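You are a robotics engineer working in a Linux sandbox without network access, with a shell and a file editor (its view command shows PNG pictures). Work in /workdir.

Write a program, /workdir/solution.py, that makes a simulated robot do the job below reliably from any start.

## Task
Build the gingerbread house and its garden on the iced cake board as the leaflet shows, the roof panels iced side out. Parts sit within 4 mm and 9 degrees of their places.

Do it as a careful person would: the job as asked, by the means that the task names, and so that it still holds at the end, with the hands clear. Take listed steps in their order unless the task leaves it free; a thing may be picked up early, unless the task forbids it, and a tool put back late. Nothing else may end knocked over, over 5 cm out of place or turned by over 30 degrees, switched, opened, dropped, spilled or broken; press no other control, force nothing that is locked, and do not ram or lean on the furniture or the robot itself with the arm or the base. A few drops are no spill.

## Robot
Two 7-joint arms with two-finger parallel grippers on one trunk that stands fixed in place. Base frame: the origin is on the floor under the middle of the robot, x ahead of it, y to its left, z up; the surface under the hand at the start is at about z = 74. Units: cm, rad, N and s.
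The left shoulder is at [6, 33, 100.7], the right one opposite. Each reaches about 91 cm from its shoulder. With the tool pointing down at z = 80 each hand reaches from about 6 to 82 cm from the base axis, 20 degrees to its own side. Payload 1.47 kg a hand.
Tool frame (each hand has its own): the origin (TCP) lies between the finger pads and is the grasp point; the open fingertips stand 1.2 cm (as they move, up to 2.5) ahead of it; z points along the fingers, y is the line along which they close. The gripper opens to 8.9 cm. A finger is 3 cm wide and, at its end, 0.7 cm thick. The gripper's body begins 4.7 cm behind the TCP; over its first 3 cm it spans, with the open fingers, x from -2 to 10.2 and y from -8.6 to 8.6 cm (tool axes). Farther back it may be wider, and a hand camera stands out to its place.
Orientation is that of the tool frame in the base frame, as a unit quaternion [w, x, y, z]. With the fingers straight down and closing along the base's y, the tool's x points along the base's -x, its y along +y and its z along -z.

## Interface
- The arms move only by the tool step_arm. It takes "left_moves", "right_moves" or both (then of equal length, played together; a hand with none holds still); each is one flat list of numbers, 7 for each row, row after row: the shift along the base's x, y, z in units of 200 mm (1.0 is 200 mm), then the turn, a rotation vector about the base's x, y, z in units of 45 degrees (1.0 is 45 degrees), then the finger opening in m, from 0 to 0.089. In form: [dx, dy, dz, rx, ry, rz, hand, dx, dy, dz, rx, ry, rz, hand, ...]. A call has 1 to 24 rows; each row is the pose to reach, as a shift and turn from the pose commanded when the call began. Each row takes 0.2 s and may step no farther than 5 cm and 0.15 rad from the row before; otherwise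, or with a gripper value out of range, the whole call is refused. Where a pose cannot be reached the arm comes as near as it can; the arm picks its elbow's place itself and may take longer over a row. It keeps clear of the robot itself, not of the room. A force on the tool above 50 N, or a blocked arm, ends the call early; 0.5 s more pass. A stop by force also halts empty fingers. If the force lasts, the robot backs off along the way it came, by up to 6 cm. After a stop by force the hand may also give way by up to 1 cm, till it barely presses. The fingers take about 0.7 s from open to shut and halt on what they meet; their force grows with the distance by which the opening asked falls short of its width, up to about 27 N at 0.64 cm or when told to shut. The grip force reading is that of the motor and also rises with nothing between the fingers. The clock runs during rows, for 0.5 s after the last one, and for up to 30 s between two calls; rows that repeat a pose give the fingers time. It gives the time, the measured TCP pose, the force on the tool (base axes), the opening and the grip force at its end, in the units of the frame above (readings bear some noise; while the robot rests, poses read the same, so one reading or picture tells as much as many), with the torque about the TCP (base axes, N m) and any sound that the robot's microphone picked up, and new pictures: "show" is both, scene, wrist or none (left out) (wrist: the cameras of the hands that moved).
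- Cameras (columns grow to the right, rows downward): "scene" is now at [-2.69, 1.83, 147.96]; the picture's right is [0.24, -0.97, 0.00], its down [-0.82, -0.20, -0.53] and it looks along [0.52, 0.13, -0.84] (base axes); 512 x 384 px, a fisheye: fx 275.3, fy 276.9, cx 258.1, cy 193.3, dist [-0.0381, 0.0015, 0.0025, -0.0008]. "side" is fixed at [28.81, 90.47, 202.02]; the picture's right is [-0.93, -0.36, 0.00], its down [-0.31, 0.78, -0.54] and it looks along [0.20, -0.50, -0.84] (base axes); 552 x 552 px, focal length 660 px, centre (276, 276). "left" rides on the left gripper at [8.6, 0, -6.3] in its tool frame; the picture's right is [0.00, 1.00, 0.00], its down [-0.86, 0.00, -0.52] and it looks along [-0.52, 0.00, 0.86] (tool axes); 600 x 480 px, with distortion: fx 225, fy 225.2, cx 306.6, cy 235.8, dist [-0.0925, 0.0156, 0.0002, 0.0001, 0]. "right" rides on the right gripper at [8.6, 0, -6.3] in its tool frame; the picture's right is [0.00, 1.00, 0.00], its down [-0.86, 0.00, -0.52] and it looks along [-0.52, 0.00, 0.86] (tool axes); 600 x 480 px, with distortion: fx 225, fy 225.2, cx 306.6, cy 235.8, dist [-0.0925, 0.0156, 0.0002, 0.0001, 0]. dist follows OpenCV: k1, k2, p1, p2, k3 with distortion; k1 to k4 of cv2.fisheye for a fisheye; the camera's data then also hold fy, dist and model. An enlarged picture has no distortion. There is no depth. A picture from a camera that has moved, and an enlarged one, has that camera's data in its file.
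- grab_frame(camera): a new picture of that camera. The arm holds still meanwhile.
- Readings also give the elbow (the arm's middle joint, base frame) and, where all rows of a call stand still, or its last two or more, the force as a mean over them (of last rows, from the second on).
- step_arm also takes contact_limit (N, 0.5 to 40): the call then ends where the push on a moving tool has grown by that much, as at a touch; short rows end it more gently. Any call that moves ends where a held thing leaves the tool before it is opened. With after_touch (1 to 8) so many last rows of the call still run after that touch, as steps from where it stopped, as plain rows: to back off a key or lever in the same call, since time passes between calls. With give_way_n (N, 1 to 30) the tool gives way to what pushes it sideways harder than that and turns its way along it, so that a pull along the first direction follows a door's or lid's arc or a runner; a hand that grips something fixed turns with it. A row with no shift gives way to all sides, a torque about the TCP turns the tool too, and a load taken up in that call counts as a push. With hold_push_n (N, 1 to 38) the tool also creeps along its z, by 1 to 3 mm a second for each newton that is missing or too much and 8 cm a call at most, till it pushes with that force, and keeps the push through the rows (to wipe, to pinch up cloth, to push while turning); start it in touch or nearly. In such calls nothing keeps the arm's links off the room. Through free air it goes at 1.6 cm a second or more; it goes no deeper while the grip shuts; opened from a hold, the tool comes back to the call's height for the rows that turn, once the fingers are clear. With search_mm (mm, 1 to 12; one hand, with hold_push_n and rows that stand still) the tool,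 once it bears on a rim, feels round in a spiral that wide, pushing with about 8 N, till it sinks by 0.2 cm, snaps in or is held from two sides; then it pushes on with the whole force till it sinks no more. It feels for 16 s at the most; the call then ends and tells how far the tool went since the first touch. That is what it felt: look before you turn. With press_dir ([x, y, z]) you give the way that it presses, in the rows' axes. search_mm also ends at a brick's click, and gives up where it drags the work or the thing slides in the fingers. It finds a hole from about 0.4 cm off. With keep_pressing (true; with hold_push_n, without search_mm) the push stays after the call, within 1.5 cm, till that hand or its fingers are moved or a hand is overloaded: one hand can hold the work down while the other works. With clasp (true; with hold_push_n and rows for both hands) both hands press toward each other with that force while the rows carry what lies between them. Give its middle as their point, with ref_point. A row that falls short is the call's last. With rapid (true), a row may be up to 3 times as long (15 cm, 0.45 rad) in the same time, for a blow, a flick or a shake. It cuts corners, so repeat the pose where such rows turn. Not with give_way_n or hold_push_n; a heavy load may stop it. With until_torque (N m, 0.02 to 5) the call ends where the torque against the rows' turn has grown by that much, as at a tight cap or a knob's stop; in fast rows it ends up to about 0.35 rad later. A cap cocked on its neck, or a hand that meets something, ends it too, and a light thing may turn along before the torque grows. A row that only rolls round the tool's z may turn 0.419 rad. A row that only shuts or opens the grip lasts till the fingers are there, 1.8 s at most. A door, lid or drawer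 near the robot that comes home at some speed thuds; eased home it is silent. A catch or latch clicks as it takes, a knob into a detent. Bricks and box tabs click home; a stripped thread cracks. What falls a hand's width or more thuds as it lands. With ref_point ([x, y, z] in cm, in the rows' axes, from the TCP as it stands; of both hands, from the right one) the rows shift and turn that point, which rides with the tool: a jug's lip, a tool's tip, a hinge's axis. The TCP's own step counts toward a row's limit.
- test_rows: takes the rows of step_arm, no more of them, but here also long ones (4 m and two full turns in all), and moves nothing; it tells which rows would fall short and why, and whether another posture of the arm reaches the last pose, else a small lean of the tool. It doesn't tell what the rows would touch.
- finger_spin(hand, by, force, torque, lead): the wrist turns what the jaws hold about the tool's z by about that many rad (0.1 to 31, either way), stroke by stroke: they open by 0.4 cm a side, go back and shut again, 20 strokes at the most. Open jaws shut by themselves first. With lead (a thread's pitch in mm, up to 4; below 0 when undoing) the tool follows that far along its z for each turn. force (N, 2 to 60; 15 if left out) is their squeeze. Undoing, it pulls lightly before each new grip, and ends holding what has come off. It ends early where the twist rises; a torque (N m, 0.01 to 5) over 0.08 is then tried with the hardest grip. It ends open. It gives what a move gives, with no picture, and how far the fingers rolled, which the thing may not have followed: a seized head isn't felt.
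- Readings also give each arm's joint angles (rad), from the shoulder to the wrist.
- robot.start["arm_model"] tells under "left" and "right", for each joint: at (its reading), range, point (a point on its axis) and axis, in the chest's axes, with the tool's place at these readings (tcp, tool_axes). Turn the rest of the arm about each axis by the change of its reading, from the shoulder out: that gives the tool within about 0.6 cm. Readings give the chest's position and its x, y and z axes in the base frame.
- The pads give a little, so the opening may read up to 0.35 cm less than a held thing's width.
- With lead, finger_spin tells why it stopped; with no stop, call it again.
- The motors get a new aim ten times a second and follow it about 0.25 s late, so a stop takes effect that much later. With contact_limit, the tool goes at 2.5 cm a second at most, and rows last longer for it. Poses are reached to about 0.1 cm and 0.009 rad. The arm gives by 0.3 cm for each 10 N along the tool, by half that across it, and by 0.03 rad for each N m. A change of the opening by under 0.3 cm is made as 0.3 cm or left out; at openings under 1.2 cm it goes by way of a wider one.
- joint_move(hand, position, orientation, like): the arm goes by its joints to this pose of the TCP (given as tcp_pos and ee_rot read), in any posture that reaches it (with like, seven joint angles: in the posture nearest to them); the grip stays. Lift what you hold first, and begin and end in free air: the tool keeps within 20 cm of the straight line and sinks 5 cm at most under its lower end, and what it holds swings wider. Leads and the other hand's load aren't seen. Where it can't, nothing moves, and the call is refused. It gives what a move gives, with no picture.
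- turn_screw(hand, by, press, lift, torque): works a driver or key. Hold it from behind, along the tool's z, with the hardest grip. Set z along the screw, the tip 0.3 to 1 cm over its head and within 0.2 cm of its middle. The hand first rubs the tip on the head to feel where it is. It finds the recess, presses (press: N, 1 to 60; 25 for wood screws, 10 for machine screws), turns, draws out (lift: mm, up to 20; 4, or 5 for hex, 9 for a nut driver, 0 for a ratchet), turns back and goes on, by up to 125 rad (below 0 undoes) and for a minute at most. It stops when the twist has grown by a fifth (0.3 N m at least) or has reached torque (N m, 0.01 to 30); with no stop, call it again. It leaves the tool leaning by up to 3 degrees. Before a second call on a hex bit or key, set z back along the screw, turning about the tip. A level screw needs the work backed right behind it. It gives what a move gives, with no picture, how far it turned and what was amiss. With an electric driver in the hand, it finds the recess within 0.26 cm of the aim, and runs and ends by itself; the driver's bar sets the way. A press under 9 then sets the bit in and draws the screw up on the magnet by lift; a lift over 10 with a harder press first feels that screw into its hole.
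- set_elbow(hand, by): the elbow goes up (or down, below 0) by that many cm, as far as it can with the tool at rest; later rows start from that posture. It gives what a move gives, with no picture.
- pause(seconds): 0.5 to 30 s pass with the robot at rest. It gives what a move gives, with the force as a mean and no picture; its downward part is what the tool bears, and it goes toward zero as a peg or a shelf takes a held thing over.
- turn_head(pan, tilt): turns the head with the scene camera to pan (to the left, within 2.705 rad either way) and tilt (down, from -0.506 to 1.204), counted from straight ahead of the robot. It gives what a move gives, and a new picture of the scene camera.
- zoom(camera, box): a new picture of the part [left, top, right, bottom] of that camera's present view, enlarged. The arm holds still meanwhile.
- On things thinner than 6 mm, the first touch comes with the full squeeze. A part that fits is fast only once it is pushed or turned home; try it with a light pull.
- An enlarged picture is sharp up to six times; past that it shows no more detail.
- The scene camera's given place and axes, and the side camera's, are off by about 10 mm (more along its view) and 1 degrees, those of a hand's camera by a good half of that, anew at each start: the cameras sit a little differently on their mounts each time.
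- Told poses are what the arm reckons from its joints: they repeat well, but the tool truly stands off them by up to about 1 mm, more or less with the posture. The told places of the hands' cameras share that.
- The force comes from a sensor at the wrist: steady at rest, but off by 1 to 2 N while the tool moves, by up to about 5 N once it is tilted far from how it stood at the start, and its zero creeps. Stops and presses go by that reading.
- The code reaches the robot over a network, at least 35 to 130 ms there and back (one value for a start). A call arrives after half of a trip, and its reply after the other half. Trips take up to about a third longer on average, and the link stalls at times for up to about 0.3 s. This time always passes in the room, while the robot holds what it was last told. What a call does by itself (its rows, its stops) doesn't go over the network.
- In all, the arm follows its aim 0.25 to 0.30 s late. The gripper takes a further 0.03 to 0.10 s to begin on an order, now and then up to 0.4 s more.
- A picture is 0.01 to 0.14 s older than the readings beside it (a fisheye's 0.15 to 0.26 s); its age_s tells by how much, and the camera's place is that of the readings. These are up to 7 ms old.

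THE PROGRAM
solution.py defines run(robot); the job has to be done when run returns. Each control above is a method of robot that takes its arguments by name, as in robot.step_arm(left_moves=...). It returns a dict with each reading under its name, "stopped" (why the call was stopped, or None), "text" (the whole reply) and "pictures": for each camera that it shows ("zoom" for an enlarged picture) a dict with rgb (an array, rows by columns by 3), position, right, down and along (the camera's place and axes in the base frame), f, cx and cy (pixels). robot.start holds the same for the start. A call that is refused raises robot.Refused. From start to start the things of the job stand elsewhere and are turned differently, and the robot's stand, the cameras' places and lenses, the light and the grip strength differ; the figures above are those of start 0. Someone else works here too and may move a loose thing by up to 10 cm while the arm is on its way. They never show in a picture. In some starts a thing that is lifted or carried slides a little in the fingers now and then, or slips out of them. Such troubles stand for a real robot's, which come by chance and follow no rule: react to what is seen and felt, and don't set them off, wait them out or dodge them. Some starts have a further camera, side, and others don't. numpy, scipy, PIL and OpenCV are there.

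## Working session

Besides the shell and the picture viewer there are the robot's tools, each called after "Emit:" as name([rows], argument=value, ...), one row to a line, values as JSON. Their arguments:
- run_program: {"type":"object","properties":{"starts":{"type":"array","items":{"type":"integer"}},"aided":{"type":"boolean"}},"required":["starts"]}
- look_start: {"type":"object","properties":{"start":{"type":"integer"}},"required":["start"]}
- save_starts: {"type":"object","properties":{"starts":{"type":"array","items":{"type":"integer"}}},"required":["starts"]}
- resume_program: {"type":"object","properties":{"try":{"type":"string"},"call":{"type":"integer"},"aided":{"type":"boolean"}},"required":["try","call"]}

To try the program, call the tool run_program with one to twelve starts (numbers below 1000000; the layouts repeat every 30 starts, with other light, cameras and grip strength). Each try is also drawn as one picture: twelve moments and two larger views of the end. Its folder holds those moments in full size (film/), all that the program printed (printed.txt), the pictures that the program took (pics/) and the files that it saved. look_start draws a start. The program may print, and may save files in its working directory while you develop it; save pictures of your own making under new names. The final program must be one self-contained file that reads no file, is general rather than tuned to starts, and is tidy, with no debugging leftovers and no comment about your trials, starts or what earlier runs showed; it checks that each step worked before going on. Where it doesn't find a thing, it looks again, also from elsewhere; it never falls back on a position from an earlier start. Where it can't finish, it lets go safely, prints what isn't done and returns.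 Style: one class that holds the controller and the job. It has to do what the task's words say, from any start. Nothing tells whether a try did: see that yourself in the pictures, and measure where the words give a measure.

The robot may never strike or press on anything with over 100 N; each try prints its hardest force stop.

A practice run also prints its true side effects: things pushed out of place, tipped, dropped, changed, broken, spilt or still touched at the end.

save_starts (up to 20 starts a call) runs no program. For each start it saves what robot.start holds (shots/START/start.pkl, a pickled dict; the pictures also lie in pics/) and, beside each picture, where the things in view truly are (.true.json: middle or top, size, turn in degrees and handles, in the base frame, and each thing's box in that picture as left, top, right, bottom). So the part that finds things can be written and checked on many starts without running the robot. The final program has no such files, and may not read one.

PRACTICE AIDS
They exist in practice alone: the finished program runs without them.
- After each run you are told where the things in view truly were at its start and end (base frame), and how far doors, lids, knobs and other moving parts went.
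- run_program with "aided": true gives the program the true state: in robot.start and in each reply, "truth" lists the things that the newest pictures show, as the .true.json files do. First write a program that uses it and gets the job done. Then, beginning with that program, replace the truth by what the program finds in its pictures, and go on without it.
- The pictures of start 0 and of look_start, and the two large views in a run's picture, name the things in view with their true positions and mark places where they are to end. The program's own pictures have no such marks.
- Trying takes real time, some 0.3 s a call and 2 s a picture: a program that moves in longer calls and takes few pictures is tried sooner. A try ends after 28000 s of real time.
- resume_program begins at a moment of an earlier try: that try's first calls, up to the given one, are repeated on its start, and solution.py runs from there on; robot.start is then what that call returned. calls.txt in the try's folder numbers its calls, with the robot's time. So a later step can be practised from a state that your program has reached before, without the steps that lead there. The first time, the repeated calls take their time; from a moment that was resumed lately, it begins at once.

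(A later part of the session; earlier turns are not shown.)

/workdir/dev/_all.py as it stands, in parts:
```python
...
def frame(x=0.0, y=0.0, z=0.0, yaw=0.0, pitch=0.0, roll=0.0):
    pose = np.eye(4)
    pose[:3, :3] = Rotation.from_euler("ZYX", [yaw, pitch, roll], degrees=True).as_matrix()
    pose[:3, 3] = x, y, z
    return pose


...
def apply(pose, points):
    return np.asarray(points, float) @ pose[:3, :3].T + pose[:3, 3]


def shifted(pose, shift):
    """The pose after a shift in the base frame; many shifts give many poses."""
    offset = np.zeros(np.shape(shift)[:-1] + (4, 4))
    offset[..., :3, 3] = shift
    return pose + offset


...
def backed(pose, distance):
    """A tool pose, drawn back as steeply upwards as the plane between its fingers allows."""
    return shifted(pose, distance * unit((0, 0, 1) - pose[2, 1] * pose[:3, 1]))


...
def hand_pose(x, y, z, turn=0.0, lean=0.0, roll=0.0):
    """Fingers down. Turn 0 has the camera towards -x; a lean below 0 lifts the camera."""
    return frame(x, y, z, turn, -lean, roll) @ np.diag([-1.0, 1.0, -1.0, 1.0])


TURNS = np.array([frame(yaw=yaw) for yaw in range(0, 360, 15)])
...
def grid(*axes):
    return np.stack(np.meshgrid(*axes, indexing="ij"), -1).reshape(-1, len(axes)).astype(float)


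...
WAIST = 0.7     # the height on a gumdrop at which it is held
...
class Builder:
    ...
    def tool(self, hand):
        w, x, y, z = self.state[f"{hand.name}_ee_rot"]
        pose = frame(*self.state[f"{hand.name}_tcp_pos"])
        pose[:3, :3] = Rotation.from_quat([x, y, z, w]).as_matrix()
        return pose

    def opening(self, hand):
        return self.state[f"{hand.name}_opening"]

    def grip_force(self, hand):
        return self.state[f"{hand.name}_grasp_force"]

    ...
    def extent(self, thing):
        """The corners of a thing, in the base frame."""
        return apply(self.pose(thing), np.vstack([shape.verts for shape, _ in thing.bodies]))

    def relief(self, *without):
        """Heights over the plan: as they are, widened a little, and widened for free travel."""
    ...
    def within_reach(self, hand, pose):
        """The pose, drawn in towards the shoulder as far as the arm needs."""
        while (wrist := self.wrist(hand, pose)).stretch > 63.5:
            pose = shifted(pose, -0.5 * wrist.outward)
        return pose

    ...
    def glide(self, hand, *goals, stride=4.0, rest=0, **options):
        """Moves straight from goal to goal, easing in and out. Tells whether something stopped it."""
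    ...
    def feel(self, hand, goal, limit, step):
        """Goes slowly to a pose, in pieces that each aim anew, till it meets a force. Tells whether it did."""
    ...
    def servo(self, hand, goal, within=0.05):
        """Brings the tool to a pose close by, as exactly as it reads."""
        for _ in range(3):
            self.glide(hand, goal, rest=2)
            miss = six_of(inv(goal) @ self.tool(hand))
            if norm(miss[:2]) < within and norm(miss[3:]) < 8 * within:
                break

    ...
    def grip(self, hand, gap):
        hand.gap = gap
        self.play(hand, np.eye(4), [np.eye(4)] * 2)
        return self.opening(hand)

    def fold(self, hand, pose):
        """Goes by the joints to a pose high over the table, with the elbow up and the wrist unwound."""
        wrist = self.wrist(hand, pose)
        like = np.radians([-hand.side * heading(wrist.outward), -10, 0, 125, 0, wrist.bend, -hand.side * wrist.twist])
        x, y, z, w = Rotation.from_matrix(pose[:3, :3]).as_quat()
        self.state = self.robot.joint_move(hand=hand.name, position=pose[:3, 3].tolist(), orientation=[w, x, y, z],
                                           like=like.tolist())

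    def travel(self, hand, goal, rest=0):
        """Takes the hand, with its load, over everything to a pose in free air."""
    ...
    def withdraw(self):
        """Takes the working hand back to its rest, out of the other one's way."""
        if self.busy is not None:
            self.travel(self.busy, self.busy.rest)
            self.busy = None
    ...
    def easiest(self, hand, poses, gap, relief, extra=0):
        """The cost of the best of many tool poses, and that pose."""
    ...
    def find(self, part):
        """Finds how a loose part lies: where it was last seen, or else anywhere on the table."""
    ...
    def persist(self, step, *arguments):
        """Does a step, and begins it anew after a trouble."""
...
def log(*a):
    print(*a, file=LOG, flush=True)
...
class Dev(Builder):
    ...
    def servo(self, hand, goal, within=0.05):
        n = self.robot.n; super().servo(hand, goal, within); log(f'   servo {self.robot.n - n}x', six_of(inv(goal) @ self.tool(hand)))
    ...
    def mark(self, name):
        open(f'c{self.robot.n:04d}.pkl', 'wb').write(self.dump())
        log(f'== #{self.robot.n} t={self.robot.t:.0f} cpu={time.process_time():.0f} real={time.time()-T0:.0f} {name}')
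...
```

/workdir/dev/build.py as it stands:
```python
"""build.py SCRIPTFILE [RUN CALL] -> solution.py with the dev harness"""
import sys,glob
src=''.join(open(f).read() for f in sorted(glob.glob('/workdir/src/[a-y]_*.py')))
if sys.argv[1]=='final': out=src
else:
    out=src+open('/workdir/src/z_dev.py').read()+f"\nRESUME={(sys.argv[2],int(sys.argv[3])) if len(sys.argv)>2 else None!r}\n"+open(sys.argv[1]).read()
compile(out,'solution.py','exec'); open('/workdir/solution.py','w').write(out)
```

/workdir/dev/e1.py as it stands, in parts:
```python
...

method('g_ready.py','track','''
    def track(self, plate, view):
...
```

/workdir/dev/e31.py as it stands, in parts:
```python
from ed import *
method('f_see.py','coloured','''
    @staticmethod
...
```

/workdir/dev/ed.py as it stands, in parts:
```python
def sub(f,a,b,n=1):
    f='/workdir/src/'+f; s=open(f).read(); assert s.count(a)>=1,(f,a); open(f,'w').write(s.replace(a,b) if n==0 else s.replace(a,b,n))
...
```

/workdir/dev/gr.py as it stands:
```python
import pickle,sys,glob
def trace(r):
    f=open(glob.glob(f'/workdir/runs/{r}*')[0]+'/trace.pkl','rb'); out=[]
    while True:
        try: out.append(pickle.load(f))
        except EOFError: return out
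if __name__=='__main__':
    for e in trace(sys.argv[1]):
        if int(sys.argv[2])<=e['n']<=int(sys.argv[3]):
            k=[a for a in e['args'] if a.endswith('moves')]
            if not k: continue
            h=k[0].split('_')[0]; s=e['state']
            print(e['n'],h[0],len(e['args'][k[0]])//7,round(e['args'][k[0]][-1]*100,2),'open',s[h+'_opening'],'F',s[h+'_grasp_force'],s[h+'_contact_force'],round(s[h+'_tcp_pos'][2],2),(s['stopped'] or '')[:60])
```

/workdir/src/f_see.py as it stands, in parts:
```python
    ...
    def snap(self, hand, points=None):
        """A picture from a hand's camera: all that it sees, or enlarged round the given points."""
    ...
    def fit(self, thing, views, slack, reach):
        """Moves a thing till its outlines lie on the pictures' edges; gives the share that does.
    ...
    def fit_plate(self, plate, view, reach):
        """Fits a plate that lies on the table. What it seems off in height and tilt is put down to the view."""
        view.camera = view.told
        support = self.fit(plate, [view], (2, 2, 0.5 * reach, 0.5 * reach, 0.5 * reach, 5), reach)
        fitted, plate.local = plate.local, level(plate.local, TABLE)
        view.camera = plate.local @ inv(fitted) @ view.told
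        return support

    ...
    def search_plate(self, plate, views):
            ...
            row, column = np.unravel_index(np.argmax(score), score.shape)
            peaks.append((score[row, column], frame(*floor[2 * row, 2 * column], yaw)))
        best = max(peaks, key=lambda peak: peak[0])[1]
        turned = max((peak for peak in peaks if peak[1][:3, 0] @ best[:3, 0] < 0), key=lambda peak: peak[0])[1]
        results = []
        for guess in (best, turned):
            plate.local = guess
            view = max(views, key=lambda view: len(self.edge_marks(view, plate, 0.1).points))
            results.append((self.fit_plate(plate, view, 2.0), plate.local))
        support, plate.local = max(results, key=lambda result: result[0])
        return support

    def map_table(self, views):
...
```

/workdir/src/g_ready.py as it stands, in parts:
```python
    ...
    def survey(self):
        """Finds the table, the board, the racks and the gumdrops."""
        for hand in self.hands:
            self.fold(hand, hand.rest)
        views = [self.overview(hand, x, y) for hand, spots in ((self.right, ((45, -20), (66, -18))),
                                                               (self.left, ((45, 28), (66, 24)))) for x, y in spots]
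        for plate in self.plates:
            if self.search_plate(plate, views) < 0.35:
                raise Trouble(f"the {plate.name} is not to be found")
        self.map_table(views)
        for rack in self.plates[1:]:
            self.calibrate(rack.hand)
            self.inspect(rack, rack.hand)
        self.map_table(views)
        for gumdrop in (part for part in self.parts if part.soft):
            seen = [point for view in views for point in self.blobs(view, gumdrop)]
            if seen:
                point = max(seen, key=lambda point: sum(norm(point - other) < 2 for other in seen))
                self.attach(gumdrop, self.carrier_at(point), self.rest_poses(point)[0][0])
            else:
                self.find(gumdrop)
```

```bash
cd /workdir/runs; for r in 016_start6 020_start33 020_start8 024_start8 025_start30 025_start33 025_start6 026_start30 026_start31 028_start30 028_start32 028_start33 028_start34 028_start37 028_start39; do echo -n "$r: "; grep -A1 "left the tool" $r/log.txt | grep -v "^--" | sed 's/stopped: stopped in row \([0-9]*\).*/row\1/' | cut -c1-44 | tr -s ' ' | tr '\n' ' '; echo; done; echo; cat 02[5-8]*/log.txt | grep -E "gripped 1\.[3-6]" | awk '{printf "%.2f:%.2f\n",$2,$3}' | sort | uniq -c | tr -s ' ' | tr '\n' ';'; sed -n '408,410p' 034_start14/calls.txt | cut -c1-250
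```

```text
016_start6:  #59 row8  fit board v[62] reach 0.6 support 0.27 mo 
020_start33:  #220 row11  #220 text: heard: thud 
020_start8:  #84 row5  fit board v[87] reach 0.6 support 0.13 mo  #96 row5  fit board v[99] reach 0.6 support 0.16 mo  #106 row5  fit board v[109] reach 0.6 support 0.16 m  #118 row5  fit board v[121] reach 0.6 support 0.15 m 
024_start8:  #99 row2 pull [-0.49 -0.5 0.32] 0.0 22.9 [-0.2, 0.1 
025_start30:  #66 row10 TROUBLE the yellow gumdrop has slipped out o 
025_start33:  #61 row24 TROUBLE the yellow gumdrop has slipped out o  #333 row6 TROUBLE the tree top has slipped out of the   #424 row7 TROUBLE the red gumdrop has slipped out of t  #590 row6 TROUBLE the fence has slipped out of the fin 
025_start6:  #353 row2  gripped 1.52 1.6 2.6 
026_start30:  #65 row21 TROUBLE the yellow gumdrop has slipped out o 
026_start31:  #310 row7 TROUBLE the roof panel has slipped out of th 
028_start30:  #455 row2  gripped 1.48 1.61 2.5 
028_start32:  #415 row2  gripped 1.52 1.6 2.3 
028_start33:  #457 row2  gripped 1.52 1.65 2.6  #488 row2  gripped 1.56 1.72 3.3 
028_start34:  #393 row2  gripped 1.52 1.6 2.6  #430 row7 TROUBLE the orange gumdrop has slipped out o 
028_start37:  #197 row7 TROUBLE the roof panel has slipped out of th 
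028_start39:  #413 row2  gripped 1.52 1.64 2.3 

 1 1.48:1.61; 1 1.48:1.63; 1 1.48:1.68; 3 1.52:1.60; 1 1.52:1.64; 4 1.52:1.65; 1 1.52:1.67; 6 1.52:1.68; 1 1.56:1.64; 1 1.56:1.66; 2 1.56:1.67; 8 1.56:1.68; 2 1.56:1.71; 1 1.56:1.72; 3 1.56:1.73; 5 1.60:1.67; 8 1.60:1.68; 4 1.60:1.69; 3 1.60:1.70; 2 1.60:1.71; 17 1.60:1.72; 19 1.60:1.73; 2 1.60:1.75; 2 1.60:1.77; 2 1.60:1.85; 1 1.60:1.96; 1 1.60:2.08;408 1052.5 s step_arm
409 1054.3 s step_arm
410 1055.4 s step_arm
```

```bash
cd /workdir/dev; cat > t53.py <<'E'
from gr import *
import numpy as np,collections
for pat in ('034','035','036'):
  C=collections.defaultdict(list)
  for d in sorted(glob.glob(f'/workdir/runs/{pat}_*')):
    T=trace(d.split('/')[-1]); last={}
    for i,e in enumerate(T):
        for k in [a for a in e['args'] if a.endswith('moves')]:
            h=k.split('_')[0]; g=e['args'][k][-1]*100; s=e['state']; p=last.get(h); last[h]=g
            if p is None or g==p or len(e['args'][k])!=14 or T[i-1]['n']!=e['n']-1: continue
            key='squeeze' if 1.3<g<1.69 and g<p else 'pre' if 2.25<g<2.4 and g<p else 'open' if g>p and g<2.5 else None
            if key: C[key].append(round(s['t']-T[i-1]['state']['t'],1))
  for k,v in C.items(): print(pat,k,sorted(collections.Counter(v).items()))
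E
python t53.py
```

```text
034 pre [(1.0, 3), (1.1, 1), (1.2, 56), (1.3, 48), (1.4, 3)]
034 squeeze [(0.9, 1), (1.0, 4), (1.1, 8), (1.2, 74), (1.3, 80), (1.4, 4), (1.5, 2), (1.6, 4), (1.7, 3), (1.8, 7), (1.9, 4), (2.0, 4), (2.1, 1)]
034 open [(0.9, 1), (1.0, 47), (1.1, 39), (1.2, 105), (1.3, 74), (1.4, 3), (1.5, 2), (1.6, 4), (1.7, 2)]
035 pre [(1.2, 1), (1.3, 18), (1.4, 5)]
035 squeeze [(1.0, 1), (1.2, 3), (1.3, 17), (1.4, 2), (1.5, 1)]
036 squeeze [(1.0, 1), (1.1, 48), (1.2, 5), (1.3, 45), (1.4, 4), (1.5, 9), (1.6, 1), (1.7, 2), (1.8, 1), (1.9, 3), (2.1, 1)]
036 open [(1.0, 1), (1.1, 49), (1.2, 8), (1.3, 32), (1.4, 2), (1.5, 2), (1.6, 8), (1.7, 15)]
```

```bash
cd /workdir/dev; cat > t54.py <<'E'
from gr import *
for pat in sys.argv[1:]:
  for d in sorted(glob.glob(f'/workdir/runs/{pat}_*')):
    T=trace(d.split('/')[-1]); last={}; out=[]
    for i,e in enumerate(T):
        for k in [a for a in e['args'] if a.endswith('moves')]:
            h=k.split('_')[0]; g=e['args'][k][-1]*100; s=e['state']; p=last.get(h); last[h]=(g,s[h+'_opening'])
            if p is None or g==p[0] or len(e['args'][k])!=14 or T[i-1]['n']!=e['n']-1: continue
            dt=s['t']-T[i-1]['state']['t']
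            if 1.3<g<1.69 and g<p[0] and dt>1.45: out.append(f"{p[0]:.2f}/{p[1]:.2f}>{g:.2f}:{s[h+'_opening']:.2f}/{s[h+'_grasp_force']}({dt:.1f})"+'!'*bool(s['stopped']))
    print(d[-2:],' '.join(out))
E
python t54.py 034 036; python - <<'E'
from gr import *
e=[e for e in trace('034_start14') if e['n']==447][0]; print(e['text'][-420:])
E
```

```text
10 2.00/1.99>1.56:1.73/2.7(2.0) 2.35/2.35>1.60:1.73/1.3(1.8)! 2.00/1.99>1.56:1.68/2.7(1.9)! 2.35/2.35>1.60:1.73/1.3(1.7)! 2.00/1.99>1.56:1.68/1.9(1.6) 2.35/2.33>1.60:1.73/3.2(1.8)! 2.35/2.33>1.60:1.73/2.8(2.0)
11 2.35/2.28>1.60:1.71/2.7(1.5) 2.00/2.01>1.56:1.71/3.1(2.0) 2.35/2.37>1.60:1.71/3.2(1.5)
12 2.35/2.30>1.60:1.63/0.3(1.6)! 2.00/1.95>1.56:2.53/0.3(1.8) 2.00/1.98>1.56:1.66/3.6(2.1)
13 1.96/1.96>1.52:1.68/2.3(1.8) 1.96/1.96>1.52:1.68/2.3(1.6)
14 2.00/1.96>1.56:2.52/0.1(1.8) 2.35/2.35>1.60:1.60/0.0(2.0)!
15 2.00/2.00>1.56:1.70/2.1(1.9)
16 1.96/1.96>1.52:1.64/2.7(1.8) 2.35/2.32>1.60:1.64/2.1(1.7)! 2.00/2.00>1.56:1.72/2.7(1.7)
17 2.00/1.96>1.56:1.57/0.0(1.8)!
18 
19 
30 2.35/2.35>1.60:1.68/2.0(1.6) 2.00/1.99>1.56:1.68/2.9(1.9) 2.00/1.99>1.56:1.68/2.9(1.9)
37 
14 1.92/1.99>1.60:1.71/3.0(1.6) 1.88/1.99>1.56:1.71/3.5(2.1) 1.88/1.88>1.56:1.71/3.3(1.7) 2.31/2.27>1.56:1.68/2.8(1.9) 2.31/2.27>1.56:1.68/3.3(1.8) 2.27/2.24>1.52:1.68/5.9(1.5) 2.27/2.24>1.52:1.68/6.1(1.5) 2.23/2.21>1.48:1.68/6.2(1.5) 2.23/2.21>1.48:1.68/6.3(1.5) 2.23/2.21>1.48:1.68/6.6(1.7) 2.23/2.21>1.48:1.68/5.9(1.5) 2.23/2.21>1.48:1.68/6.8(1.5) 2.15/2.13>1.40:1.65/9.0(1.5) 2.00/2.13>1.68:1.88/6.1(1.5) 1.84/1.93>1.52:1.85/10.4(1.9) 1.84/1.93>1.52:1.85/11.2(1.9) 1.76/1.88>1.44:1.79/11.7(1.5)
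asp_force: 0.0
right_joint angles: [0.37, 1.075, 0.009, 1.229, -0.318, 0.223, 0.398]
right_elbow: [32.3, -22.69, 110.0]
right joints allow a turn about the tool's z of: [3.491, -3.84]
chest position: [-0.01, -0.01, 100.7]
chest axes: [[1.0, 0.0, 0.0], [0.0, 1.0, 0.0], [0.0, 0.0, 1.0]]
head pan, tilt: [0.325, 1.082]
stopped in row 2 (right hand): the held thing left the tool; the commanded pose is now the measured one
```

```bash
cd /workdir/dev; cp -r ../src src_bak5; cat ed.py; cat > e40.py <<'E'
from ed import *
sub('f_see.py','''            results.append((self.fit_plate(plate, view, 2.0), plate.local))
        support, plate.local = max(results, key=lambda result: result[0])
        return support
''','''            results.append((self.fit_plate(plate, view, 2.0), plate.local, view, view.camera))
            view.camera = view.told
        support, plate.local, view, view.camera = max(results, key=lambda result: result[0])
        return support
''')
sub('g_ready.py','''        for hand in self.hands:
            self.fold(hand, hand.rest)
''','''        for hand in self.hands:
            hand.mount = np.zeros(6)
            self.fold(hand, hand.rest)
''')
E
python e40.py; cat > s4.py <<'E'
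def script(b):
    b.quiet=1; b.persist(b.survey); b.mark('surveyed')
    def pose_for(g,lean,offset,zc,facing):
        L=np.radians(lean); depth=(WAIST-zc-1.5*abs(np.sin(L))+offset*np.sin(L))/np.cos(L)
        return shifted(facing@hand_pose(0,0,0,0,lean)@frame(-offset,0,depth-2.5),apply(b.pose(g),(0,0,WAIST)))
    def goto(g,lean,offset):
        g.loose=True; b.find(g); relief=b.relief(g)
        c,hand,facing=min(((b.easiest(h,pose_for(g,lean,offset,0.32,f),3.0,relief)[0],h,f) for f in TURNS for h in b.hands),key=lambda o:o[0])
        if c==np.inf: return None
        hand.gap=3.0; b.travel(hand,backed(pose_for(g,lean,offset,0.32,facing),5),rest=2)
        b.fit(g,[b.snap(hand,np.vstack([b.extent(g)+1.5*w for w in grid((-1,1),(-1,1),(0,))]))],(0.5,0.5,0,0,0,0),0.5)
        pose=pose_for(g,lean,offset,0.32,facing); b.servo(hand,backed(pose,2.5),0.08); b.feel(hand,pose,3,0.35); return hand
    def rows(hand,gaps,wiggle):
        t=b.state['t']; hand.gap=gaps[-1]; r=[[0,0,wiggle/20*(i%2==0 and i<len(gaps)-1),0,0,0,g/100] for i,g in enumerate(gaps)]
        b.state=b.robot.step_arm(**{hand.name+'_moves':np.ravel(r).tolist()})
        return f"{b.opening(hand):.2f}/{b.grip_force(hand):.1f}({b.state['t']-t:.1f})"+'!'*bool(b.state['stopped'])
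    def series(hand,name,pre,gaps,wiggle,n=10):
        out=[]
        for _ in range(n): b.grip(hand,pre); out.append(rows(hand,gaps,wiggle))
        log('SQ',hand.name,name,pre,gaps,wiggle,' '.join(out))
    series(b.busy,'air',2.35,[1.6]*2,0)
    plans=[[(2.35,[1.6]*4,0.06),(2.35,[1.6]*2,0)],[(2.3,[1.95,1.6,1.6,1.6],0.06),(2.0,[1.6]*2,0)],[(2.35,[1.68]*2,0),(2.35,[1.6],0),(2.35,[1.5]*2,0)]]
    for g in [p for p in b.parts if p.soft]:
        if not plans: break
        hand=goto(g,0,0)
        if hand is None: continue
        for pre,gaps,w in plans.pop(0): series(hand,g.name,pre,gaps,w)
        b.grip(hand,3.0); b.glide(hand,backed(b.tool(hand),5),stride=1.0,rest=2)
        log('SUPPORT',b.fit(g,[b.snap(hand,np.vstack([b.extent(g)+1.5*w for w in grid((-1,1),(-1,1),(0,))]))],(0.5,0.5,0,0,0,0),0.5),b.robot.n)
    b.withdraw()
E
cd ..; python dev/build.py dev/s4.py
```

```text
def sub(f,a,b,n=1):
    f='/workdir/src/'+f; s=open(f).read(); assert s.count(a)>=1,(f,a); open(f,'w').write(s.replace(a,b) if n==0 else s.replace(a,b,n))
def method(f,name,text):
    """replace a method (and its decorators) by text"""
    import re
    f='/workdir/src/'+f; s=open(f).read()
    m=re.search(r'(    @\w+\n)?    def '+name+r'\(.*?(?=\n\n    (def |@|# ---)|\Z)',s,re.S); assert m,name
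    tail=s[m.end():]
    if not text.strip(): tail=tail[2:]
    open(f,'w').write(s[:m.start()]+text.strip('\n')+(tail if tail or not text.strip() else '\n'))
```

Emit:
run_program(starts=[10], aided=true)

```text
start 10: the program ran to its end; ended at 494 s after 256 calls; force stops 0; side effects: none; picture: runs/037_start10/film.png
truly, at the start (base frame, cm): iced cake board middle [66.4, 2.0, 75.0], turned 13.0 degrees; gingerbread wall middle [54.1, 46.0, 78.2], turned -110.0 degrees; gingerbread gable middle [68.8, 33.8, 80.9], turned -110.0 degrees; gingerbread roof panel middle [57.6, 37.9, 79.2], turned -110.0 degrees; tree foot middle [73.3, -29.1, 77.5], turned -90.0 degrees; tree top middle [78.8, -29.1, 78.8], turned -90.0 degrees; gingerbread man middle [67.8, -29.1, 78.1], turned -90.0 degrees; gingerbread fence middle [62.3, -28.6, 76.6], turned -90.0 degrees; gingerbread wall middle [49.7, 34.0, 78.2], turned -110.0 degrees; gingerbread gable middle [74.0, 31.9, 80.9], turned -110.0 degrees; gingerbread roof panel middle [63.0, 36.0, 79.2], turned -110.0 degrees; tree foot middle [73.3, -39.1, 77.5], turned -90.0 degrees; tree top middle [78.8, -39.1, 78.8], turned -90.0 degrees; gingerbread man middle [67.8, -39.1, 78.1], turned -90.0 degrees; gingerbread fence middle [62.3, -39.6, 76.6], turned -90.0 degrees; candy stick middle [62.0, 25.2, 76.3], turned -20.0 degrees
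truly, at the end (base frame, cm): iced cake board middle [66.4, 2.0, 75.0], turned 13.0 degrees; gingerbread wall middle [54.1, 46.0, 78.2], turned -110.0 degrees; gingerbread gable middle [68.8, 33.8, 80.9], turned -110.0 degrees; gingerbread roof panel middle [57.6, 37.9, 79.2], turned -110.0 degrees; tree foot middle [73.3, -29.1, 77.5], turned -90.0 degrees; tree top middle [78.8, -29.1, 78.8], turned -90.0 degrees; gingerbread man middle [67.8, -29.1, 78.1], turned -90.0 degrees; gingerbread fence middle [62.3, -28.6, 76.6], turned -90.0 degrees; gingerbread wall middle [49.7, 34.0, 78.2], turned -110.0 degrees; gingerbread gable middle [74.0, 31.9, 80.9], turned -110.0 degrees; gingerbread roof panel middle [63.0, 36.0, 79.2], turned -110.0 degrees; tree foot middle [73.3, -39.1, 77.5], turned -90.0 degrees; tree top middle [78.8, -39.1, 78.8], turned -90.0 degrees; gingerbread man middle [67.8, -39.1, 78.1], turned -90.0 degrees; gingerbread fence middle [62.3, -39.6, 76.6], turned -90.0 degrees; candy stick middle [62.0, 25.2, 76.3], turned -20.0 degrees
```

```bash
cd /workdir/runs/037_start10; grep -v -E "servo|stopped" log.txt | cut -c1-230
```

```text
   mount left 1 [-0.   -0.62  0.32  0.35  0.16  0.32] 1.0  true-belief [ 1.14 -0.64  0.  ] yaw 1.0 tilt 0
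   mount left 2 [ 0.93 -0.28  0.98  0.36  0.65  0.11] 1.6  true-belief [-0.  0.  0.] yaw 0.5 tilt 0
   mount left 3 [ 0.87 -0.3   0.98  0.34  0.69  0.08] 1.6  true-belief [0.03 0.   0.  ] yaw 0.4 tilt 0
   mount left 4 [ 0.9  -0.32  0.96  0.34  0.67  0.06] 1.8  true-belief [-0.01 -0.    0.  ] yaw 0.4 tilt 0
   mount left 5 [ 0.89 -0.31  0.96  0.34  0.67  0.03] 1.8  true-belief [ 0.   -0.01  0.  ] yaw 0.4 tilt 0
   mount right 1 [-0.   -0.46  0.23  0.03 -0.21 -0.41] 0.8  true-belief [ 0.31 -0.08  0.  ] yaw 0.2 tilt 0
   mount right 2 [ 0.09 -0.32  0.46  0.08 -0.26 -0.38] 0.8  true-belief [ 0.05 -0.03  0.  ] yaw 0.3 tilt 0
   mount right 3 [ 0.03 -0.32  0.43  0.12 -0.28 -0.3 ] 0.8  true-belief [ 0.11 -0.01  0.  ] yaw 0.4 tilt 0
   mount right 4 [ 0.03 -0.31  0.44  0.15 -0.28 -0.31] 0.9  true-belief [ 0.11 -0.01  0.  ] yaw 0.3 tilt 0
   mount right 5 [ 0.04 -0.31  0.44  0.15 -0.28 -0.33] 0.8  true-belief [ 0.1  -0.01  0.  ] yaw 0.3 tilt 0
== #46 t=146 cpu=42 real=226 surveyed
SQ right air 2.35 [1.6, 1.6] 0 1.56/0.2(1.2) 1.56/0.1(1.2) 1.56/0.1(1.2) 1.56/0.1(1.2) 1.56/0.1(1.3) 1.56/0.0(1.3) 1.56/0.1(1.2) 1.56/0.0(1.2) 1.56/0.1(1.2) 1.56/0.1(1.3)
SQ right yellow gumdrop 2.35 [1.6, 1.6, 1.6, 1.6] 0.06 1.68/1.8(1.6) 1.68/2.2(1.6) 1.68/2.1(1.7) 1.68/2.4(1.6) 1.68/2.2(1.6) 1.68/1.9(1.6) 1.68/2.1(1.6) 1.68/2.0(1.7) 1.68/2.0(1.6) 1.68/2.5(1.6)
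SQ right yellow gumdrop 2.35 [1.6, 1.6] 0 1.68/2.0(1.2) 1.68/1.8(1.2) 1.68/2.0(1.2) 1.68/2.4(1.2) 1.68/2.0(1.2) 1.68/1.7(1.2) 1.68/2.2(1.3) 1.68/2.0(1.2) 1.68/1.8(1.2) 1.68/2.6(1.2)
SUPPORT 1.0 124
SQ right red gumdrop 2.3 [1.95, 1.6, 1.6, 1.6] 0.06 2.23/0.0(1.9) 1.68/2.4(1.8)! 1.68/1.9(1.5) 1.68/2.6(1.5) 1.68/2.0(1.5) 1.68/2.5(1.8)! 1.68/2.9(2.2)! 1.68/2.2(1.4) 1.73/1.7(1.9)! 1.68/2.1(1.5)
SQ right red gumdrop 2.0 [1.6, 1.6] 0 1.68/2.2(1.1) 1.68/2.7(1.0) 1.68/1.6(1.0) 1.68/2.1(1.1) 1.68/2.2(1.1) 1.68/2.6(1.0) 1.68/1.9(1.0) 1.68/1.8(1.1) 1.68/2.0(1.0) 1.68/2.6(1.0)
SUPPORT 1.0 177
SQ left purple gumdrop 2.35 [1.68, 1.68] 0 1.73/0.7(1.2) 1.73/0.1(1.2) 1.73/1.0(1.3) 1.73/0.1(1.2) 1.73/0.3(1.2) 1.73/1.2(1.3) 1.73/0.5(1.2) 1.73/0.3(1.2) 1.73/1.2(1.6) 1.73/0.7(1.2)
SQ left purple gumdrop 2.35 [1.6] 0 1.60/20.1(1.0) 1.73/1.5(1.1) 1.68/2.3(1.0) 1.68/2.0(1.0) 1.68/2.2(1.1) 1.68/2.0(1.1) 1.68/2.3(1.0) 1.68/2.4(1.0) 1.68/1.9(1.0) 1.68/2.4(1.1)
SQ left purple gumdrop 2.35 [1.5, 1.5] 0 1.68/3.4(1.2) 1.68/4.3(1.7) 1.68/2.5(1.2) 1.68/3.7(1.2) 1.68/3.2(1.8) 1.68/4.1(1.8) 1.68/3.1(1.2) 1.68/4.0(1.3) 1.68/4.1(1.8) 1.68/2.7(1.3)
SUPPORT 1.0 254
== #256 t=494 cpu=60 real=738 end
```

```bash
cd /workdir/dev; cat > s4.py <<'E'
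def script(b):
    b.quiet=1; b.persist(b.survey); b.mark('surveyed')
    def pose_for(g,lean,offset,zc,facing):
        L=np.radians(lean); depth=(WAIST-zc-1.5*abs(np.sin(L))+offset*np.sin(L))/np.cos(L)
        return shifted(facing@hand_pose(0,0,0,0,lean)@frame(-offset,0,depth-2.5),apply(b.pose(g),(0,0,WAIST)))
    def goto(g,lean,offset):
        g.loose=True; b.find(g); relief=b.relief(g)
        if b.pose(g)[2,2]<0.9: return None
        c,hand,facing=min(((b.easiest(h,pose_for(g,lean,offset,0.32,f),3.0,relief)[0],h,f) for f in TURNS for h in b.hands),key=lambda o:o[0])
        if c>8: return None
        hand.gap=3.0; b.travel(hand,b.within_reach(hand,backed(pose_for(g,lean,offset,0.32,facing),5)),rest=2)
        b.fit(g,[b.snap(hand,np.vstack([b.extent(g)+1.5*w for w in grid((-1,1),(-1,1),(0,))]))],(0.5,0.5,0,0,0,0),0.5)
        pose=pose_for(g,lean,offset,0.32,facing); b.servo(hand,backed(pose,2.5),0.08); b.feel(hand,pose,3,0.35); return hand
    def rows(hand,gaps,wiggle,side=0):
        t=b.state['t']; hand.gap=gaps[-1]; y=b.tool(hand)[:3,1]*side/20
        r=[[*(y*(i>0)+(0,0,wiggle/20*(i%2==0))),0,0,0,g/100] for i,g in enumerate(gaps)]
        if len(gaps)==1: r[0][:3]=b.tool(hand)[:3,0]*wiggle/20*rows.sign; rows.sign*=-1
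        b.state=b.robot.step_arm(**{hand.name+'_moves':np.ravel(r).tolist()})
        return (b.opening(hand),b.grip_force(hand),round(b.state['t']-t,1),int(bool(b.state['stopped'])))
    rows.sign=1
    R=dict(A=(2.35,[1.6]*2,0),B=(2.35,[1.6]*4,.06),C=(2.35,[1.66]*2,0),D=(2.05,[1.6]*2,0),E=(3.0,[1.6]*2,0),F=(2.35,[1.48]*2,0),G=(2.35,[1.6],.1),H=(2.35,[1.66]*4,.06))
    todo=[(0,0),(24,.8),(24,.8)]; side=0.07
    for g in [p for p in b.parts if p.soft]:
        if not todo: break
        try: hand=goto(g,*todo[-1])
        except Trouble as t: log('TROUBLE',t); continue
        if hand is None: continue
        lean=todo.pop()[0]
        for k in range(4):
            for name in b.chance.permutation(list(R)):
                pre,gaps,w=R[name]; side=-side
                p=rows(hand,[pre]*2,0,side); a=rows(hand,gaps,w); c=rows(hand,gaps[-1:]*4,.06)
                log('SQ',json.dumps([g.name[:3],hand.name,lean,name,p,a,c]))
        b.grip(hand,3.0); b.glide(hand,backed(b.tool(hand),5),stride=1.0,rest=2)
        log('SUPPORT',b.fit(g,[b.snap(hand,np.vstack([b.extent(g)+1.5*w for w in grid((-1,1),(-1,1),(0,))]))],(0.5,0.5,0,0,0,0),0.5),b.robot.n)
    b.withdraw()
E
cd ..; python dev/build.py dev/s4.py
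```

```text
(no output)
```

Emit:
run_program(starts=[10,12,14,16,17,19], aided=true)

```text
start 10: the program ran to its end; ended at 668 s after 386 calls; force stops 0; side effects: none; picture: runs/038_start10/film.png
truly, at the start (base frame, cm): iced cake board middle [66.4, 2.0, 75.0], turned 13.0 degrees; gingerbread wall middle [54.1, 46.0, 78.2], turned -110.0 degrees; gingerbread gable middle [68.8, 33.8, 80.9], turned -110.0 degrees; gingerbread roof panel middle [57.6, 37.9, 79.2], turned -110.0 degrees; tree foot middle [73.3, -29.1, 77.5], turned -90.0 degrees; tree top middle [78.8, -29.1, 78.8], turned -90.0 degrees; gingerbread man middle [67.8, -29.1, 78.1], turned -90.0 degrees; gingerbread fence middle [62.3, -28.6, 76.6], turned -90.0 degrees; gingerbread wall middle [49.7, 34.0, 78.2], turned -110.0 degrees; gingerbread gable middle [74.0, 31.9, 80.9], turned -110.0 degrees; gingerbread roof panel middle [63.0, 36.0, 79.2], turned -110.0 degrees; tree foot middle [73.3, -39.1, 77.5], turned -90.0 degrees; tree top middle [78.8, -39.1, 78.8], turned -90.0 degrees; gingerbread man middle [67.8, -39.1, 78.1], turned -90.0 degrees; gingerbread fence middle [62.3, -39.6, 76.6], turned -90.0 degrees; candy stick middle [62.0, 25.2, 76.3], turned -20.0 degrees
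truly, at the end (base frame, cm): iced cake board middle [66.4, 2.0, 75.0], turned 13.0 degrees; gingerbread wall middle [54.1, 46.0, 78.2], turned -110.0 degrees; gingerbread gable middle [68.8, 33.8, 80.9], turned -110.0 degrees; gingerbread roof panel middle [57.6, 37.9, 79.2], turned -110.0 degrees; tree foot middle [73.3, -29.1, 77.5], turned -90.0 degrees; tree top middle [78.8, -29.1, 78.8], turned -90.0 degrees; gingerbread man middle [67.8, -29.1, 78.1], turned -90.0 degrees; gingerbread fence middle [62.3, -28.6, 76.6], turned -90.0 degrees; gingerbread wall middle [49.7, 34.0, 78.2], turned -110.0 degrees; gingerbread gable middle [74.0, 31.9, 80.9], turned -110.0 degrees; gingerbread roof panel middle [63.0, 36.0, 79.2], turned -110.0 degrees; tree foot middle [73.3, -39.1, 77.5], turned -90.0 degrees; tree top middle [78.8, -39.1, 78.8], turned -90.0 degrees; gingerbread man middle [67.8, -39.1, 78.1], turned -90.0 degrees; gingerbread fence middle [62.3, -39.6, 76.6], turned -90.0 degrees; candy stick middle [62.0, 25.2, 76.3], turned -20.0 degrees

start 12: the program ran to its end; ended at 682 s after 389 calls; force stops 0; side effects: none; picture: runs/038_start12/film.png
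truly, at the start (base frame, cm): iced cake board middle [53.0, 9.8, 75.0], turned 174.0 degrees; gingerbread wall middle [50.2, 52.6, 78.2], turned -109.0 degrees; gingerbread gable middle [65.0, 40.6, 80.9], turned -109.0 degrees; gingerbread roof panel middle [53.7, 44.5, 79.2], turned -109.0 degrees; tree foot middle [70.6, -18.6, 77.5], turned -85.0 degrees; tree top middle [76.1, -18.2, 78.8], turned -85.0 degrees; gingerbread man middle [65.1, -19.1, 78.1], turned -85.0 degrees; gingerbread fence middle [59.6, -19.0, 76.6], turned -85.0 degrees; gingerbread wall middle [45.9, 40.5, 78.2], turned -109.0 degrees; gingerbread gable middle [70.2, 38.7, 80.9], turned -109.0 degrees; gingerbread roof panel middle [59.2, 42.6, 79.2], turned -109.0 degrees; tree foot middle [71.4, -28.6, 77.5], turned -85.0 degrees; tree top middle [76.9, -28.1, 78.8], turned -85.0 degrees; gingerbread man middle [66.0, -29.0, 78.1], turned -85.0 degrees; gingerbread fence middle [60.5, -30.0, 76.6], turned -85.0 degrees; candy stick middle [58.3, 31.9, 76.3], turned -19.0 degrees
truly, at the end (base frame, cm): iced cake board middle [53.0, 9.8, 75.0], turned 174.0 degrees; gingerbread wall middle [50.2, 52.6, 78.2], turned -109.0 degrees; gingerbread gable middle [65.0, 40.6, 80.9], turned -109.0 degrees; gingerbread roof panel middle [53.7, 44.5, 79.2], turned -109.0 degrees; tree foot middle [70.6, -18.6, 77.5], turned -85.0 degrees; tree top middle [76.1, -18.2, 78.8], turned -85.0 degrees; gingerbread man middle [65.1, -19.1, 78.1], turned -85.0 degrees; gingerbread fence middle [59.6, -19.0, 76.6], turned -85.0 degrees; gingerbread wall middle [45.9, 40.5, 78.2], turned -109.0 degrees; gingerbread gable middle [70.2, 38.7, 80.9], turned -109.0 degrees; gingerbread roof panel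 middle [59.2, 42.6, 79.2], turned -109.0 degrees; tree foot middle [71.4, -28.6, 77.5], turned -85.0 degrees; tree top middle [76.9, -28.1, 78.8], turned -85.0 degrees; gingerbread man middle [66.0, -29.0, 78.1], turned -85.0 degrees; gingerbread fence middle [60.5, -30.0, 76.6], turned -85.0 degrees; candy stick middle [58.3, 31.9, 76.3], turned -19.0 degrees

start 14: the program ran to its end; ended at 598 s after 294 calls; force stops 0; side effects: ginger drop3 broken; picture: runs/038_start14/film.png
truly, at the start (base frame, cm): iced cake board middle [62.4, 0.8, 75.0], turned -93.0 degrees; gingerbread wall middle [47.6, 41.3, 78.2], turned -96.0 degrees; gingerbread gable middle [64.8, 33.0, 80.9], turned -96.0 degrees; gingerbread roof panel middle [52.9, 34.3, 79.2], turned -96.0 degrees; tree foot middle [71.0, -26.0, 77.5], turned -90.0 degrees; tree top middle [76.5, -26.0, 78.8], turned -90.0 degrees; gingerbread man middle [65.5, -26.0, 78.1], turned -90.0 degrees; gingerbread fence middle [60.0, -25.5, 76.6], turned -90.0 degrees; gingerbread wall middle [46.3, 28.5, 78.2], turned -96.0 degrees; gingerbread gable middle [70.3, 32.5, 80.9], turned -96.0 degrees; gingerbread roof panel middle [58.7, 33.7, 79.2], turned -96.0 degrees; tree foot middle [71.0, -36.0, 77.5], turned -90.0 degrees; tree top middle [76.5, -36.0, 78.8], turned -90.0 degrees; gingerbread man middle [65.5, -36.0, 78.1], turned -90.0 degrees; gingerbread fence middle [60.0, -36.5, 76.6], turned -90.0 degrees; candy stick middle [60.3, 23.0, 76.3], turned -6.0 degrees
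truly, at the end (base frame, cm): iced cake board middle [62.4, 0.8, 75.0], turned -93.0 degrees; gingerbread wall middle [47.6, 41.3, 78.2], turned -96.0 degrees; gingerbread gable middle [64.8, 33.0, 80.9], turned -96.0 degrees; gingerbread roof panel middle [52.9, 34.3, 79.2], turned -96.0 degrees; tree foot middle [71.0, -26.0, 77.5], turned -90.0 degrees; tree top middle [76.5, -26.0, 78.8], turned -90.0 degrees; gingerbread man middle [65.5, -26.0, 78.1], turned -90.0 degrees; gingerbread fence middle [60.0, -25.5, 76.6], turned -90.0 degrees; gingerbread wall middle [46.3, 28.5, 78.2], turned -96.0 degrees; gingerbread gable middle [70.3, 32.5, 80.9], turned -96.0 degrees; gingerbread roof panel middle [58.7, 33.7, 79.2], turned -96.0 degrees; tree foot middle [71.0, -36.0, 77.5], turned -90.0 degrees; tree top middle [76.5, -36.0, 78.8], turned -90.0 degrees; gingerbread man middle [65.5, -36.0, 78.1], turned -90.0 degrees; gingerbread fence middle [60.0, -36.5, 76.6], turned -90.0 degrees; candy stick middle [60.3, 23.0, 76.3], turned -6.0 degrees

start 16: the program ran to its end; ended at 520 s after 282 calls; force stops 0; side effects: none; picture: runs/038_start16/film.png
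truly, at the start (base frame, cm): iced cake board middle [62.4, 6.8, 75.0], turned -95.0 degrees; gingerbread wall middle [45.1, 43.4, 78.2], turned -84.0 degrees; gingerbread gable middle [63.7, 39.0, 80.9], turned -84.0 degrees; gingerbread roof panel middle [51.7, 37.7, 79.2], turned -84.0 degrees; tree foot middle [71.0, -21.0, 77.5], turned -90.0 degrees; tree top middle [76.5, -21.0, 78.8], turned -90.0 degrees; gingerbread man middle [65.5, -21.0, 78.1], turned -90.0 degrees; gingerbread fence middle [60.0, -20.5, 76.6], turned -90.0 degrees; gingerbread wall middle [46.5, 30.7, 78.2], turned -84.0 degrees; gingerbread gable middle [69.1, 39.6, 80.9], turned -84.0 degrees; gingerbread roof panel middle [57.5, 38.3, 79.2], turned -84.0 degrees; tree foot middle [71.0, -31.0, 77.5], turned -90.0 degrees; tree top middle [76.5, -31.0, 78.8], turned -90.0 degrees; gingerbread man middle [65.5, -31.0, 78.1], turned -90.0 degrees; gingerbread fence middle [60.0, -31.5, 76.6], turned -90.0 degrees; candy stick middle [61.3, 28.3, 76.3], turned 6.0 degrees
truly, at the end (base frame, cm): iced cake board middle [62.4, 6.8, 75.0], turned -95.0 degrees; gingerbread wall middle [45.1, 43.4, 78.2], turned -84.0 degrees; gingerbread gable middle [63.7, 39.0, 80.9], turned -84.0 degrees; gingerbread roof panel middle [51.7, 37.7, 79.2], turned -84.0 degrees; tree foot middle [71.0, -21.0, 77.5], turned -90.0 degrees; tree top middle [76.5, -21.0, 78.8], turned -90.0 degrees; gingerbread man middle [65.5, -21.0, 78.1], turned -90.0 degrees; gingerbread fence middle [60.0, -20.5, 76.6], turned -90.0 degrees; gingerbread wall middle [46.5, 30.7, 78.2], turned -84.0 degrees; gingerbread gable middle [69.1, 39.6, 80.9], turned -84.0 degrees; gingerbread roof panel middle [57.5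, 38.3, 79.2], turned -84.0 degrees; tree foot middle [71.0, -31.0, 77.5], turned -90.0 degrees; tree top middle [76.5, -31.0, 78.8], turned -90.0 degrees; gingerbread man middle [65.5, -31.0, 78.1], turned -90.0 degrees; gingerbread fence middle [60.0, -31.5, 76.6], turned -90.0 degrees; candy stick middle [61.3, 28.3, 76.3], turned 6.0 degrees

start 17: the program ran to its end; ended at 634 s after 377 calls; force stops 0; side effects: none; picture: runs/038_start17/film.png
truly, at the start (base frame, cm): iced cake board middle [61.5, 8.5, 75.0], turned -93.0 degrees; gingerbread wall middle [47.2, 53.1, 78.2], turned -106.0 degrees; gingerbread gable middle [62.9, 42.1, 80.9], turned -106.0 degrees; gingerbread roof panel middle [51.3, 45.3, 79.2], turned -106.0 degrees; tree foot middle [65.2, -19.9, 77.5], turned -81.0 degrees; tree top middle [70.6, -19.0, 78.8], turned -81.0 degrees; gingerbread man middle [59.8, -20.7, 78.1], turned -81.0 degrees; gingerbread fence middle [54.2, -21.0, 76.6], turned -81.0 degrees; gingerbread wall middle [43.8, 40.8, 78.2], turned -106.0 degrees; gingerbread gable middle [68.2, 40.6, 80.9], turned -106.0 degrees; gingerbread roof panel middle [56.9, 43.8, 79.2], turned -106.0 degrees; tree foot middle [66.7, -29.7, 77.5], turned -81.0 degrees; tree top middle [72.1, -28.9, 78.8], turned -81.0 degrees; gingerbread man middle [61.3, -30.6, 78.1], turned -81.0 degrees; gingerbread fence middle [55.9, -31.9, 76.6], turned -81.0 degrees; candy stick middle [56.7, 33.0, 76.3], turned -16.0 degrees
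truly, at the end (base frame, cm): iced cake board middle [61.5, 8.5, 75.0], turned -93.0 degrees; gingerbread wall middle [47.2, 53.1, 78.2], turned -106.0 degrees; gingerbread gable middle [62.9, 42.1, 80.9], turned -106.0 degrees; gingerbread roof panel middle [51.3, 45.3, 79.2], turned -106.0 degrees; tree foot middle [65.2, -19.9, 77.5], turned -81.0 degrees; tree top middle [70.6, -19.0, 78.8], turned -81.0 degrees; gingerbread man middle [59.8, -20.7, 78.1], turned -81.0 degrees; gingerbread fence middle [54.2, -21.0, 76.6], turned -81.0 degrees; gingerbread wall middle [43.8, 40.8, 78.2], turned -106.0 degrees; gingerbread gable middle [68.2, 40.6, 80.9], turned -106.0 degrees; gingerbread roof panel middle [56.9, 43.8, 79.2], turned -106.0 degrees; tree foot middle [66.7, -29.7, 77.5], turned -81.0 degrees; tree top middle [72.1, -28.9, 78.8], turned -81.0 degrees; gingerbread man middle [61.3, -30.6, 78.1], turned -81.0 degrees; gingerbread fence middle [55.9, -31.9, 76.6], turned -81.0 degrees; candy stick middle [56.7, 33.0, 76.3], turned -16.0 degrees

start 19: the program ran to its end; ended at 507 s after 280 calls; force stops 0; side effects: none; picture: runs/038_start19/film.png
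truly, at the start (base frame, cm): iced cake board middle [47.5, 14.8, 75.0], turned -19.0 degrees; gingerbread wall middle [49.2, 52.4, 78.2], turned -90.0 degrees; gingerbread gable middle [67.3, 46.1, 80.9], turned -90.0 degrees; gingerbread roof panel middle [55.3, 46.1, 79.2], turned -90.0 degrees; tree foot middle [71.5, -11.6, 77.5], turned -88.0 degrees; tree top middle [77.0, -11.4, 78.8], turned -88.0 degrees; gingerbread man middle [66.0, -11.8, 78.1], turned -88.0 degrees; gingerbread fence middle [60.5, -11.5, 76.6], turned -88.0 degrees; gingerbread wall middle [49.3, 39.6, 78.2], turned -90.0 degrees; gingerbread gable middle [72.8, 46.2, 80.9], turned -90.0 degrees; gingerbread roof panel middle [61.1, 46.1, 79.2], turned -90.0 degrees; tree foot middle [71.9, -21.6, 77.5], turned -88.0 degrees; tree top middle [77.3, -21.4, 78.8], turned -88.0 degrees; gingerbread man middle [66.4, -21.8, 78.1], turned -88.0 degrees; gingerbread fence middle [60.9, -22.5, 76.6], turned -88.0 degrees; candy stick middle [63.9, 35.7, 76.3], turned 0.0 degrees
truly, at the end (base frame, cm): iced cake board middle [47.5, 14.8, 75.0], turned -19.0 degrees; gingerbread wall middle [49.2, 52.4, 78.2], turned -90.0 degrees; gingerbread gable middle [67.3, 46.1, 80.9], turned -90.0 degrees; gingerbread roof panel middle [55.3, 46.1, 79.2], turned -90.0 degrees; tree foot middle [71.5, -11.6, 77.5], turned -88.0 degrees; tree top middle [77.0, -11.4, 78.8], turned -88.0 degrees; gingerbread man middle [66.0, -11.8, 78.1], turned -88.0 degrees; gingerbread fence middle [60.5, -11.5, 76.6], turned -88.0 degrees; gingerbread wall middle [49.3, 39.6, 78.2], turned -90.0 degrees; gingerbread gable middle [72.8, 46.2, 80.9], turned -90.0 degrees; gingerbread roof panel middle [61.1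, 46.1, 79.2], turned -90.0 degrees; tree foot middle [71.9, -21.6, 77.5], turned -88.0 degrees; tree top middle [77.3, -21.4, 78.8], turned -88.0 degrees; gingerbread man middle [66.4, -21.8, 78.1], turned -88.0 degrees; gingerbread fence middle [60.9, -22.5, 76.6], turned -88.0 degrees; candy stick middle [63.9, 35.7, 76.3], turned 0.0 degrees
```

```bash
cd /workdir/dev; cat > t55.py <<'E'
import glob,json,sys,collections,numpy as np
S=collections.defaultdict(list)
for d in sorted(glob.glob(f'/workdir/runs/{sys.argv[1]}_*')):
    ev=[]
    for l in open(d+'/log.txt'):
        if l.startswith('SQ'):
            g,h,lean,name,p,a,c=json.loads(l[3:]); S[name].append((p,a,c))
    print(d[-2:],[l.split()[1][:4] for l in open(d+'/log.txt') if l.startswith('SUPPORT')],end=' ')
print()
for k,v in sorted(S.items()):
    v=np.array(v); m=np.median(v[:,1,2]); m2=np.median(v[:,2,2])
    long=v[:,1,2]>m+0.25; lost=v[:,1,3]>0; odd=(v[:,1,0]>1.9)|(v[:,1,1]>9)
    print(k,len(v),'dt',m,'long',long.sum(),'lost',lost.sum(),'odd',odd.sum(),'| after: long',(v[:,2,2]>m2+.25).sum(),'lost',int(v[:,2,3].sum()),'| F',np.percentile(v[:,2,1],(5,50,95)).round(1))
    print('    ',' '.join(f'{a[0]:.2f}/{a[1]:.1f}({a[2]}){"!"*int(a[3])}>{c[0]:.2f}/{c[1]:.1f}{"!"*int(c[3])}' for (p,a,c) in v[long|lost|odd|(v[:,2,3]>0)])[:420])
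E
python t55.py 038
```

```text
10 ['1.0', '1.0', '1.0'] 12 ['1.0', '0.57', '1.0'] 14 ['0.58', '1.0'] 16 ['1.0', '0.98'] 17 ['1.0', '1.0', '0.62'] 19 ['1.0', '1.0'] 
A 60 dt 1.2 long 4 lost 2 odd 0 | after: long 0 lost 0 | F [0.1 1.6 2.7]
     1.68/1.1(2.0)!>1.68/1.0 1.68/3.1(1.6)>1.68/2.8 1.64/2.2(1.9)!>1.64/2.4 1.68/1.8(1.6)>1.68/2.0
B 60 dt 1.6 long 1 lost 0 odd 0 | after: long 0 lost 0 | F [0.  1.4 2.6]
     1.67/1.8(2.1)>1.67/1.8
C 60 dt 1.2 long 2 lost 0 odd 0 | after: long 0 lost 0 | F [0.1 0.7 1.4]
     1.68/0.3(1.6)>1.68/0.7 1.64/0.1(1.5)>1.64/0.1
D 60 dt 1.2 long 3 lost 2 odd 0 | after: long 0 lost 0 | F [0.1 1.6 2.4]
     1.73/1.1(1.8)!>1.73/1.3 1.66/1.8(1.8)!>1.66/2.2 1.68/0.2(1.5)>1.68/0.4
E 60 dt 1.2 long 1 lost 1 odd 0 | after: long 0 lost 0 | F [0.  1.8 2.9]
     1.68/2.9(2.1)!>1.68/2.6
F 60 dt 1.2 long 7 lost 3 odd 1 | after: long 1 lost 0 | F [0.3 3.6 4.7]
     1.60/2.6(2.0)>1.60/3.0 1.60/2.2(2.0)>1.60/2.7 1.63/3.9(1.9)>1.63/4.0 2.43/0.1(2.2)!>1.54/2.1 1.48/0.0(1.8)!>1.51/0.3 1.64/3.8(1.5)>1.64/2.9 1.51/0.6(1.7)!>1.51/0.8
G 60 dt 1.1 long 19 lost 1 odd 2 | after: long 0 lost 4 | F [0.  1.6 2.5]
     1.68/1.4(1.4)>1.68/2.1 1.68/7.1(0.8)>1.73/1.5! 1.68/1.2(1.4)>1.73/2.1! 1.66/0.8(1.4)>1.66/0.9 1.66/2.0(1.4)>1.66/1.6 1.63/1.7(1.7)!>1.63/1.1 1.60/0.0(1.4)>1.60/0.2 1.66/1.8(1.6)>1.66/2.2 1.57/23.9(1.5)>1.60/0.3! 1.68/1.6(1.5)>1.68/1.7 1.68/1.6(1.4)>1.68/1.6 1.68/1.8(1.5)>1.68/1.8 1.68/2.5(1.4)>1.68/2.8 1.68/2.5(1.4)>1.68/2.5 1.68/2.0(1.4)>1.68/1.9 1.67/2.7(1.4)>1.67/2.3 1.67/1.1(1.4)>1.67/1.1 1.67/2.2(1.4)>1.67/2.1 1
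H 60 dt 1.6 long 3 lost 0 odd 0 | after: long 0 lost 0 | F [0.  0.7 1.5]
     1.68/1.0(1.9)>1.68/1.4 1.68/0.8(2.0)>1.68/1.2 1.68/0.9(2.0)>1.68/1.3
```

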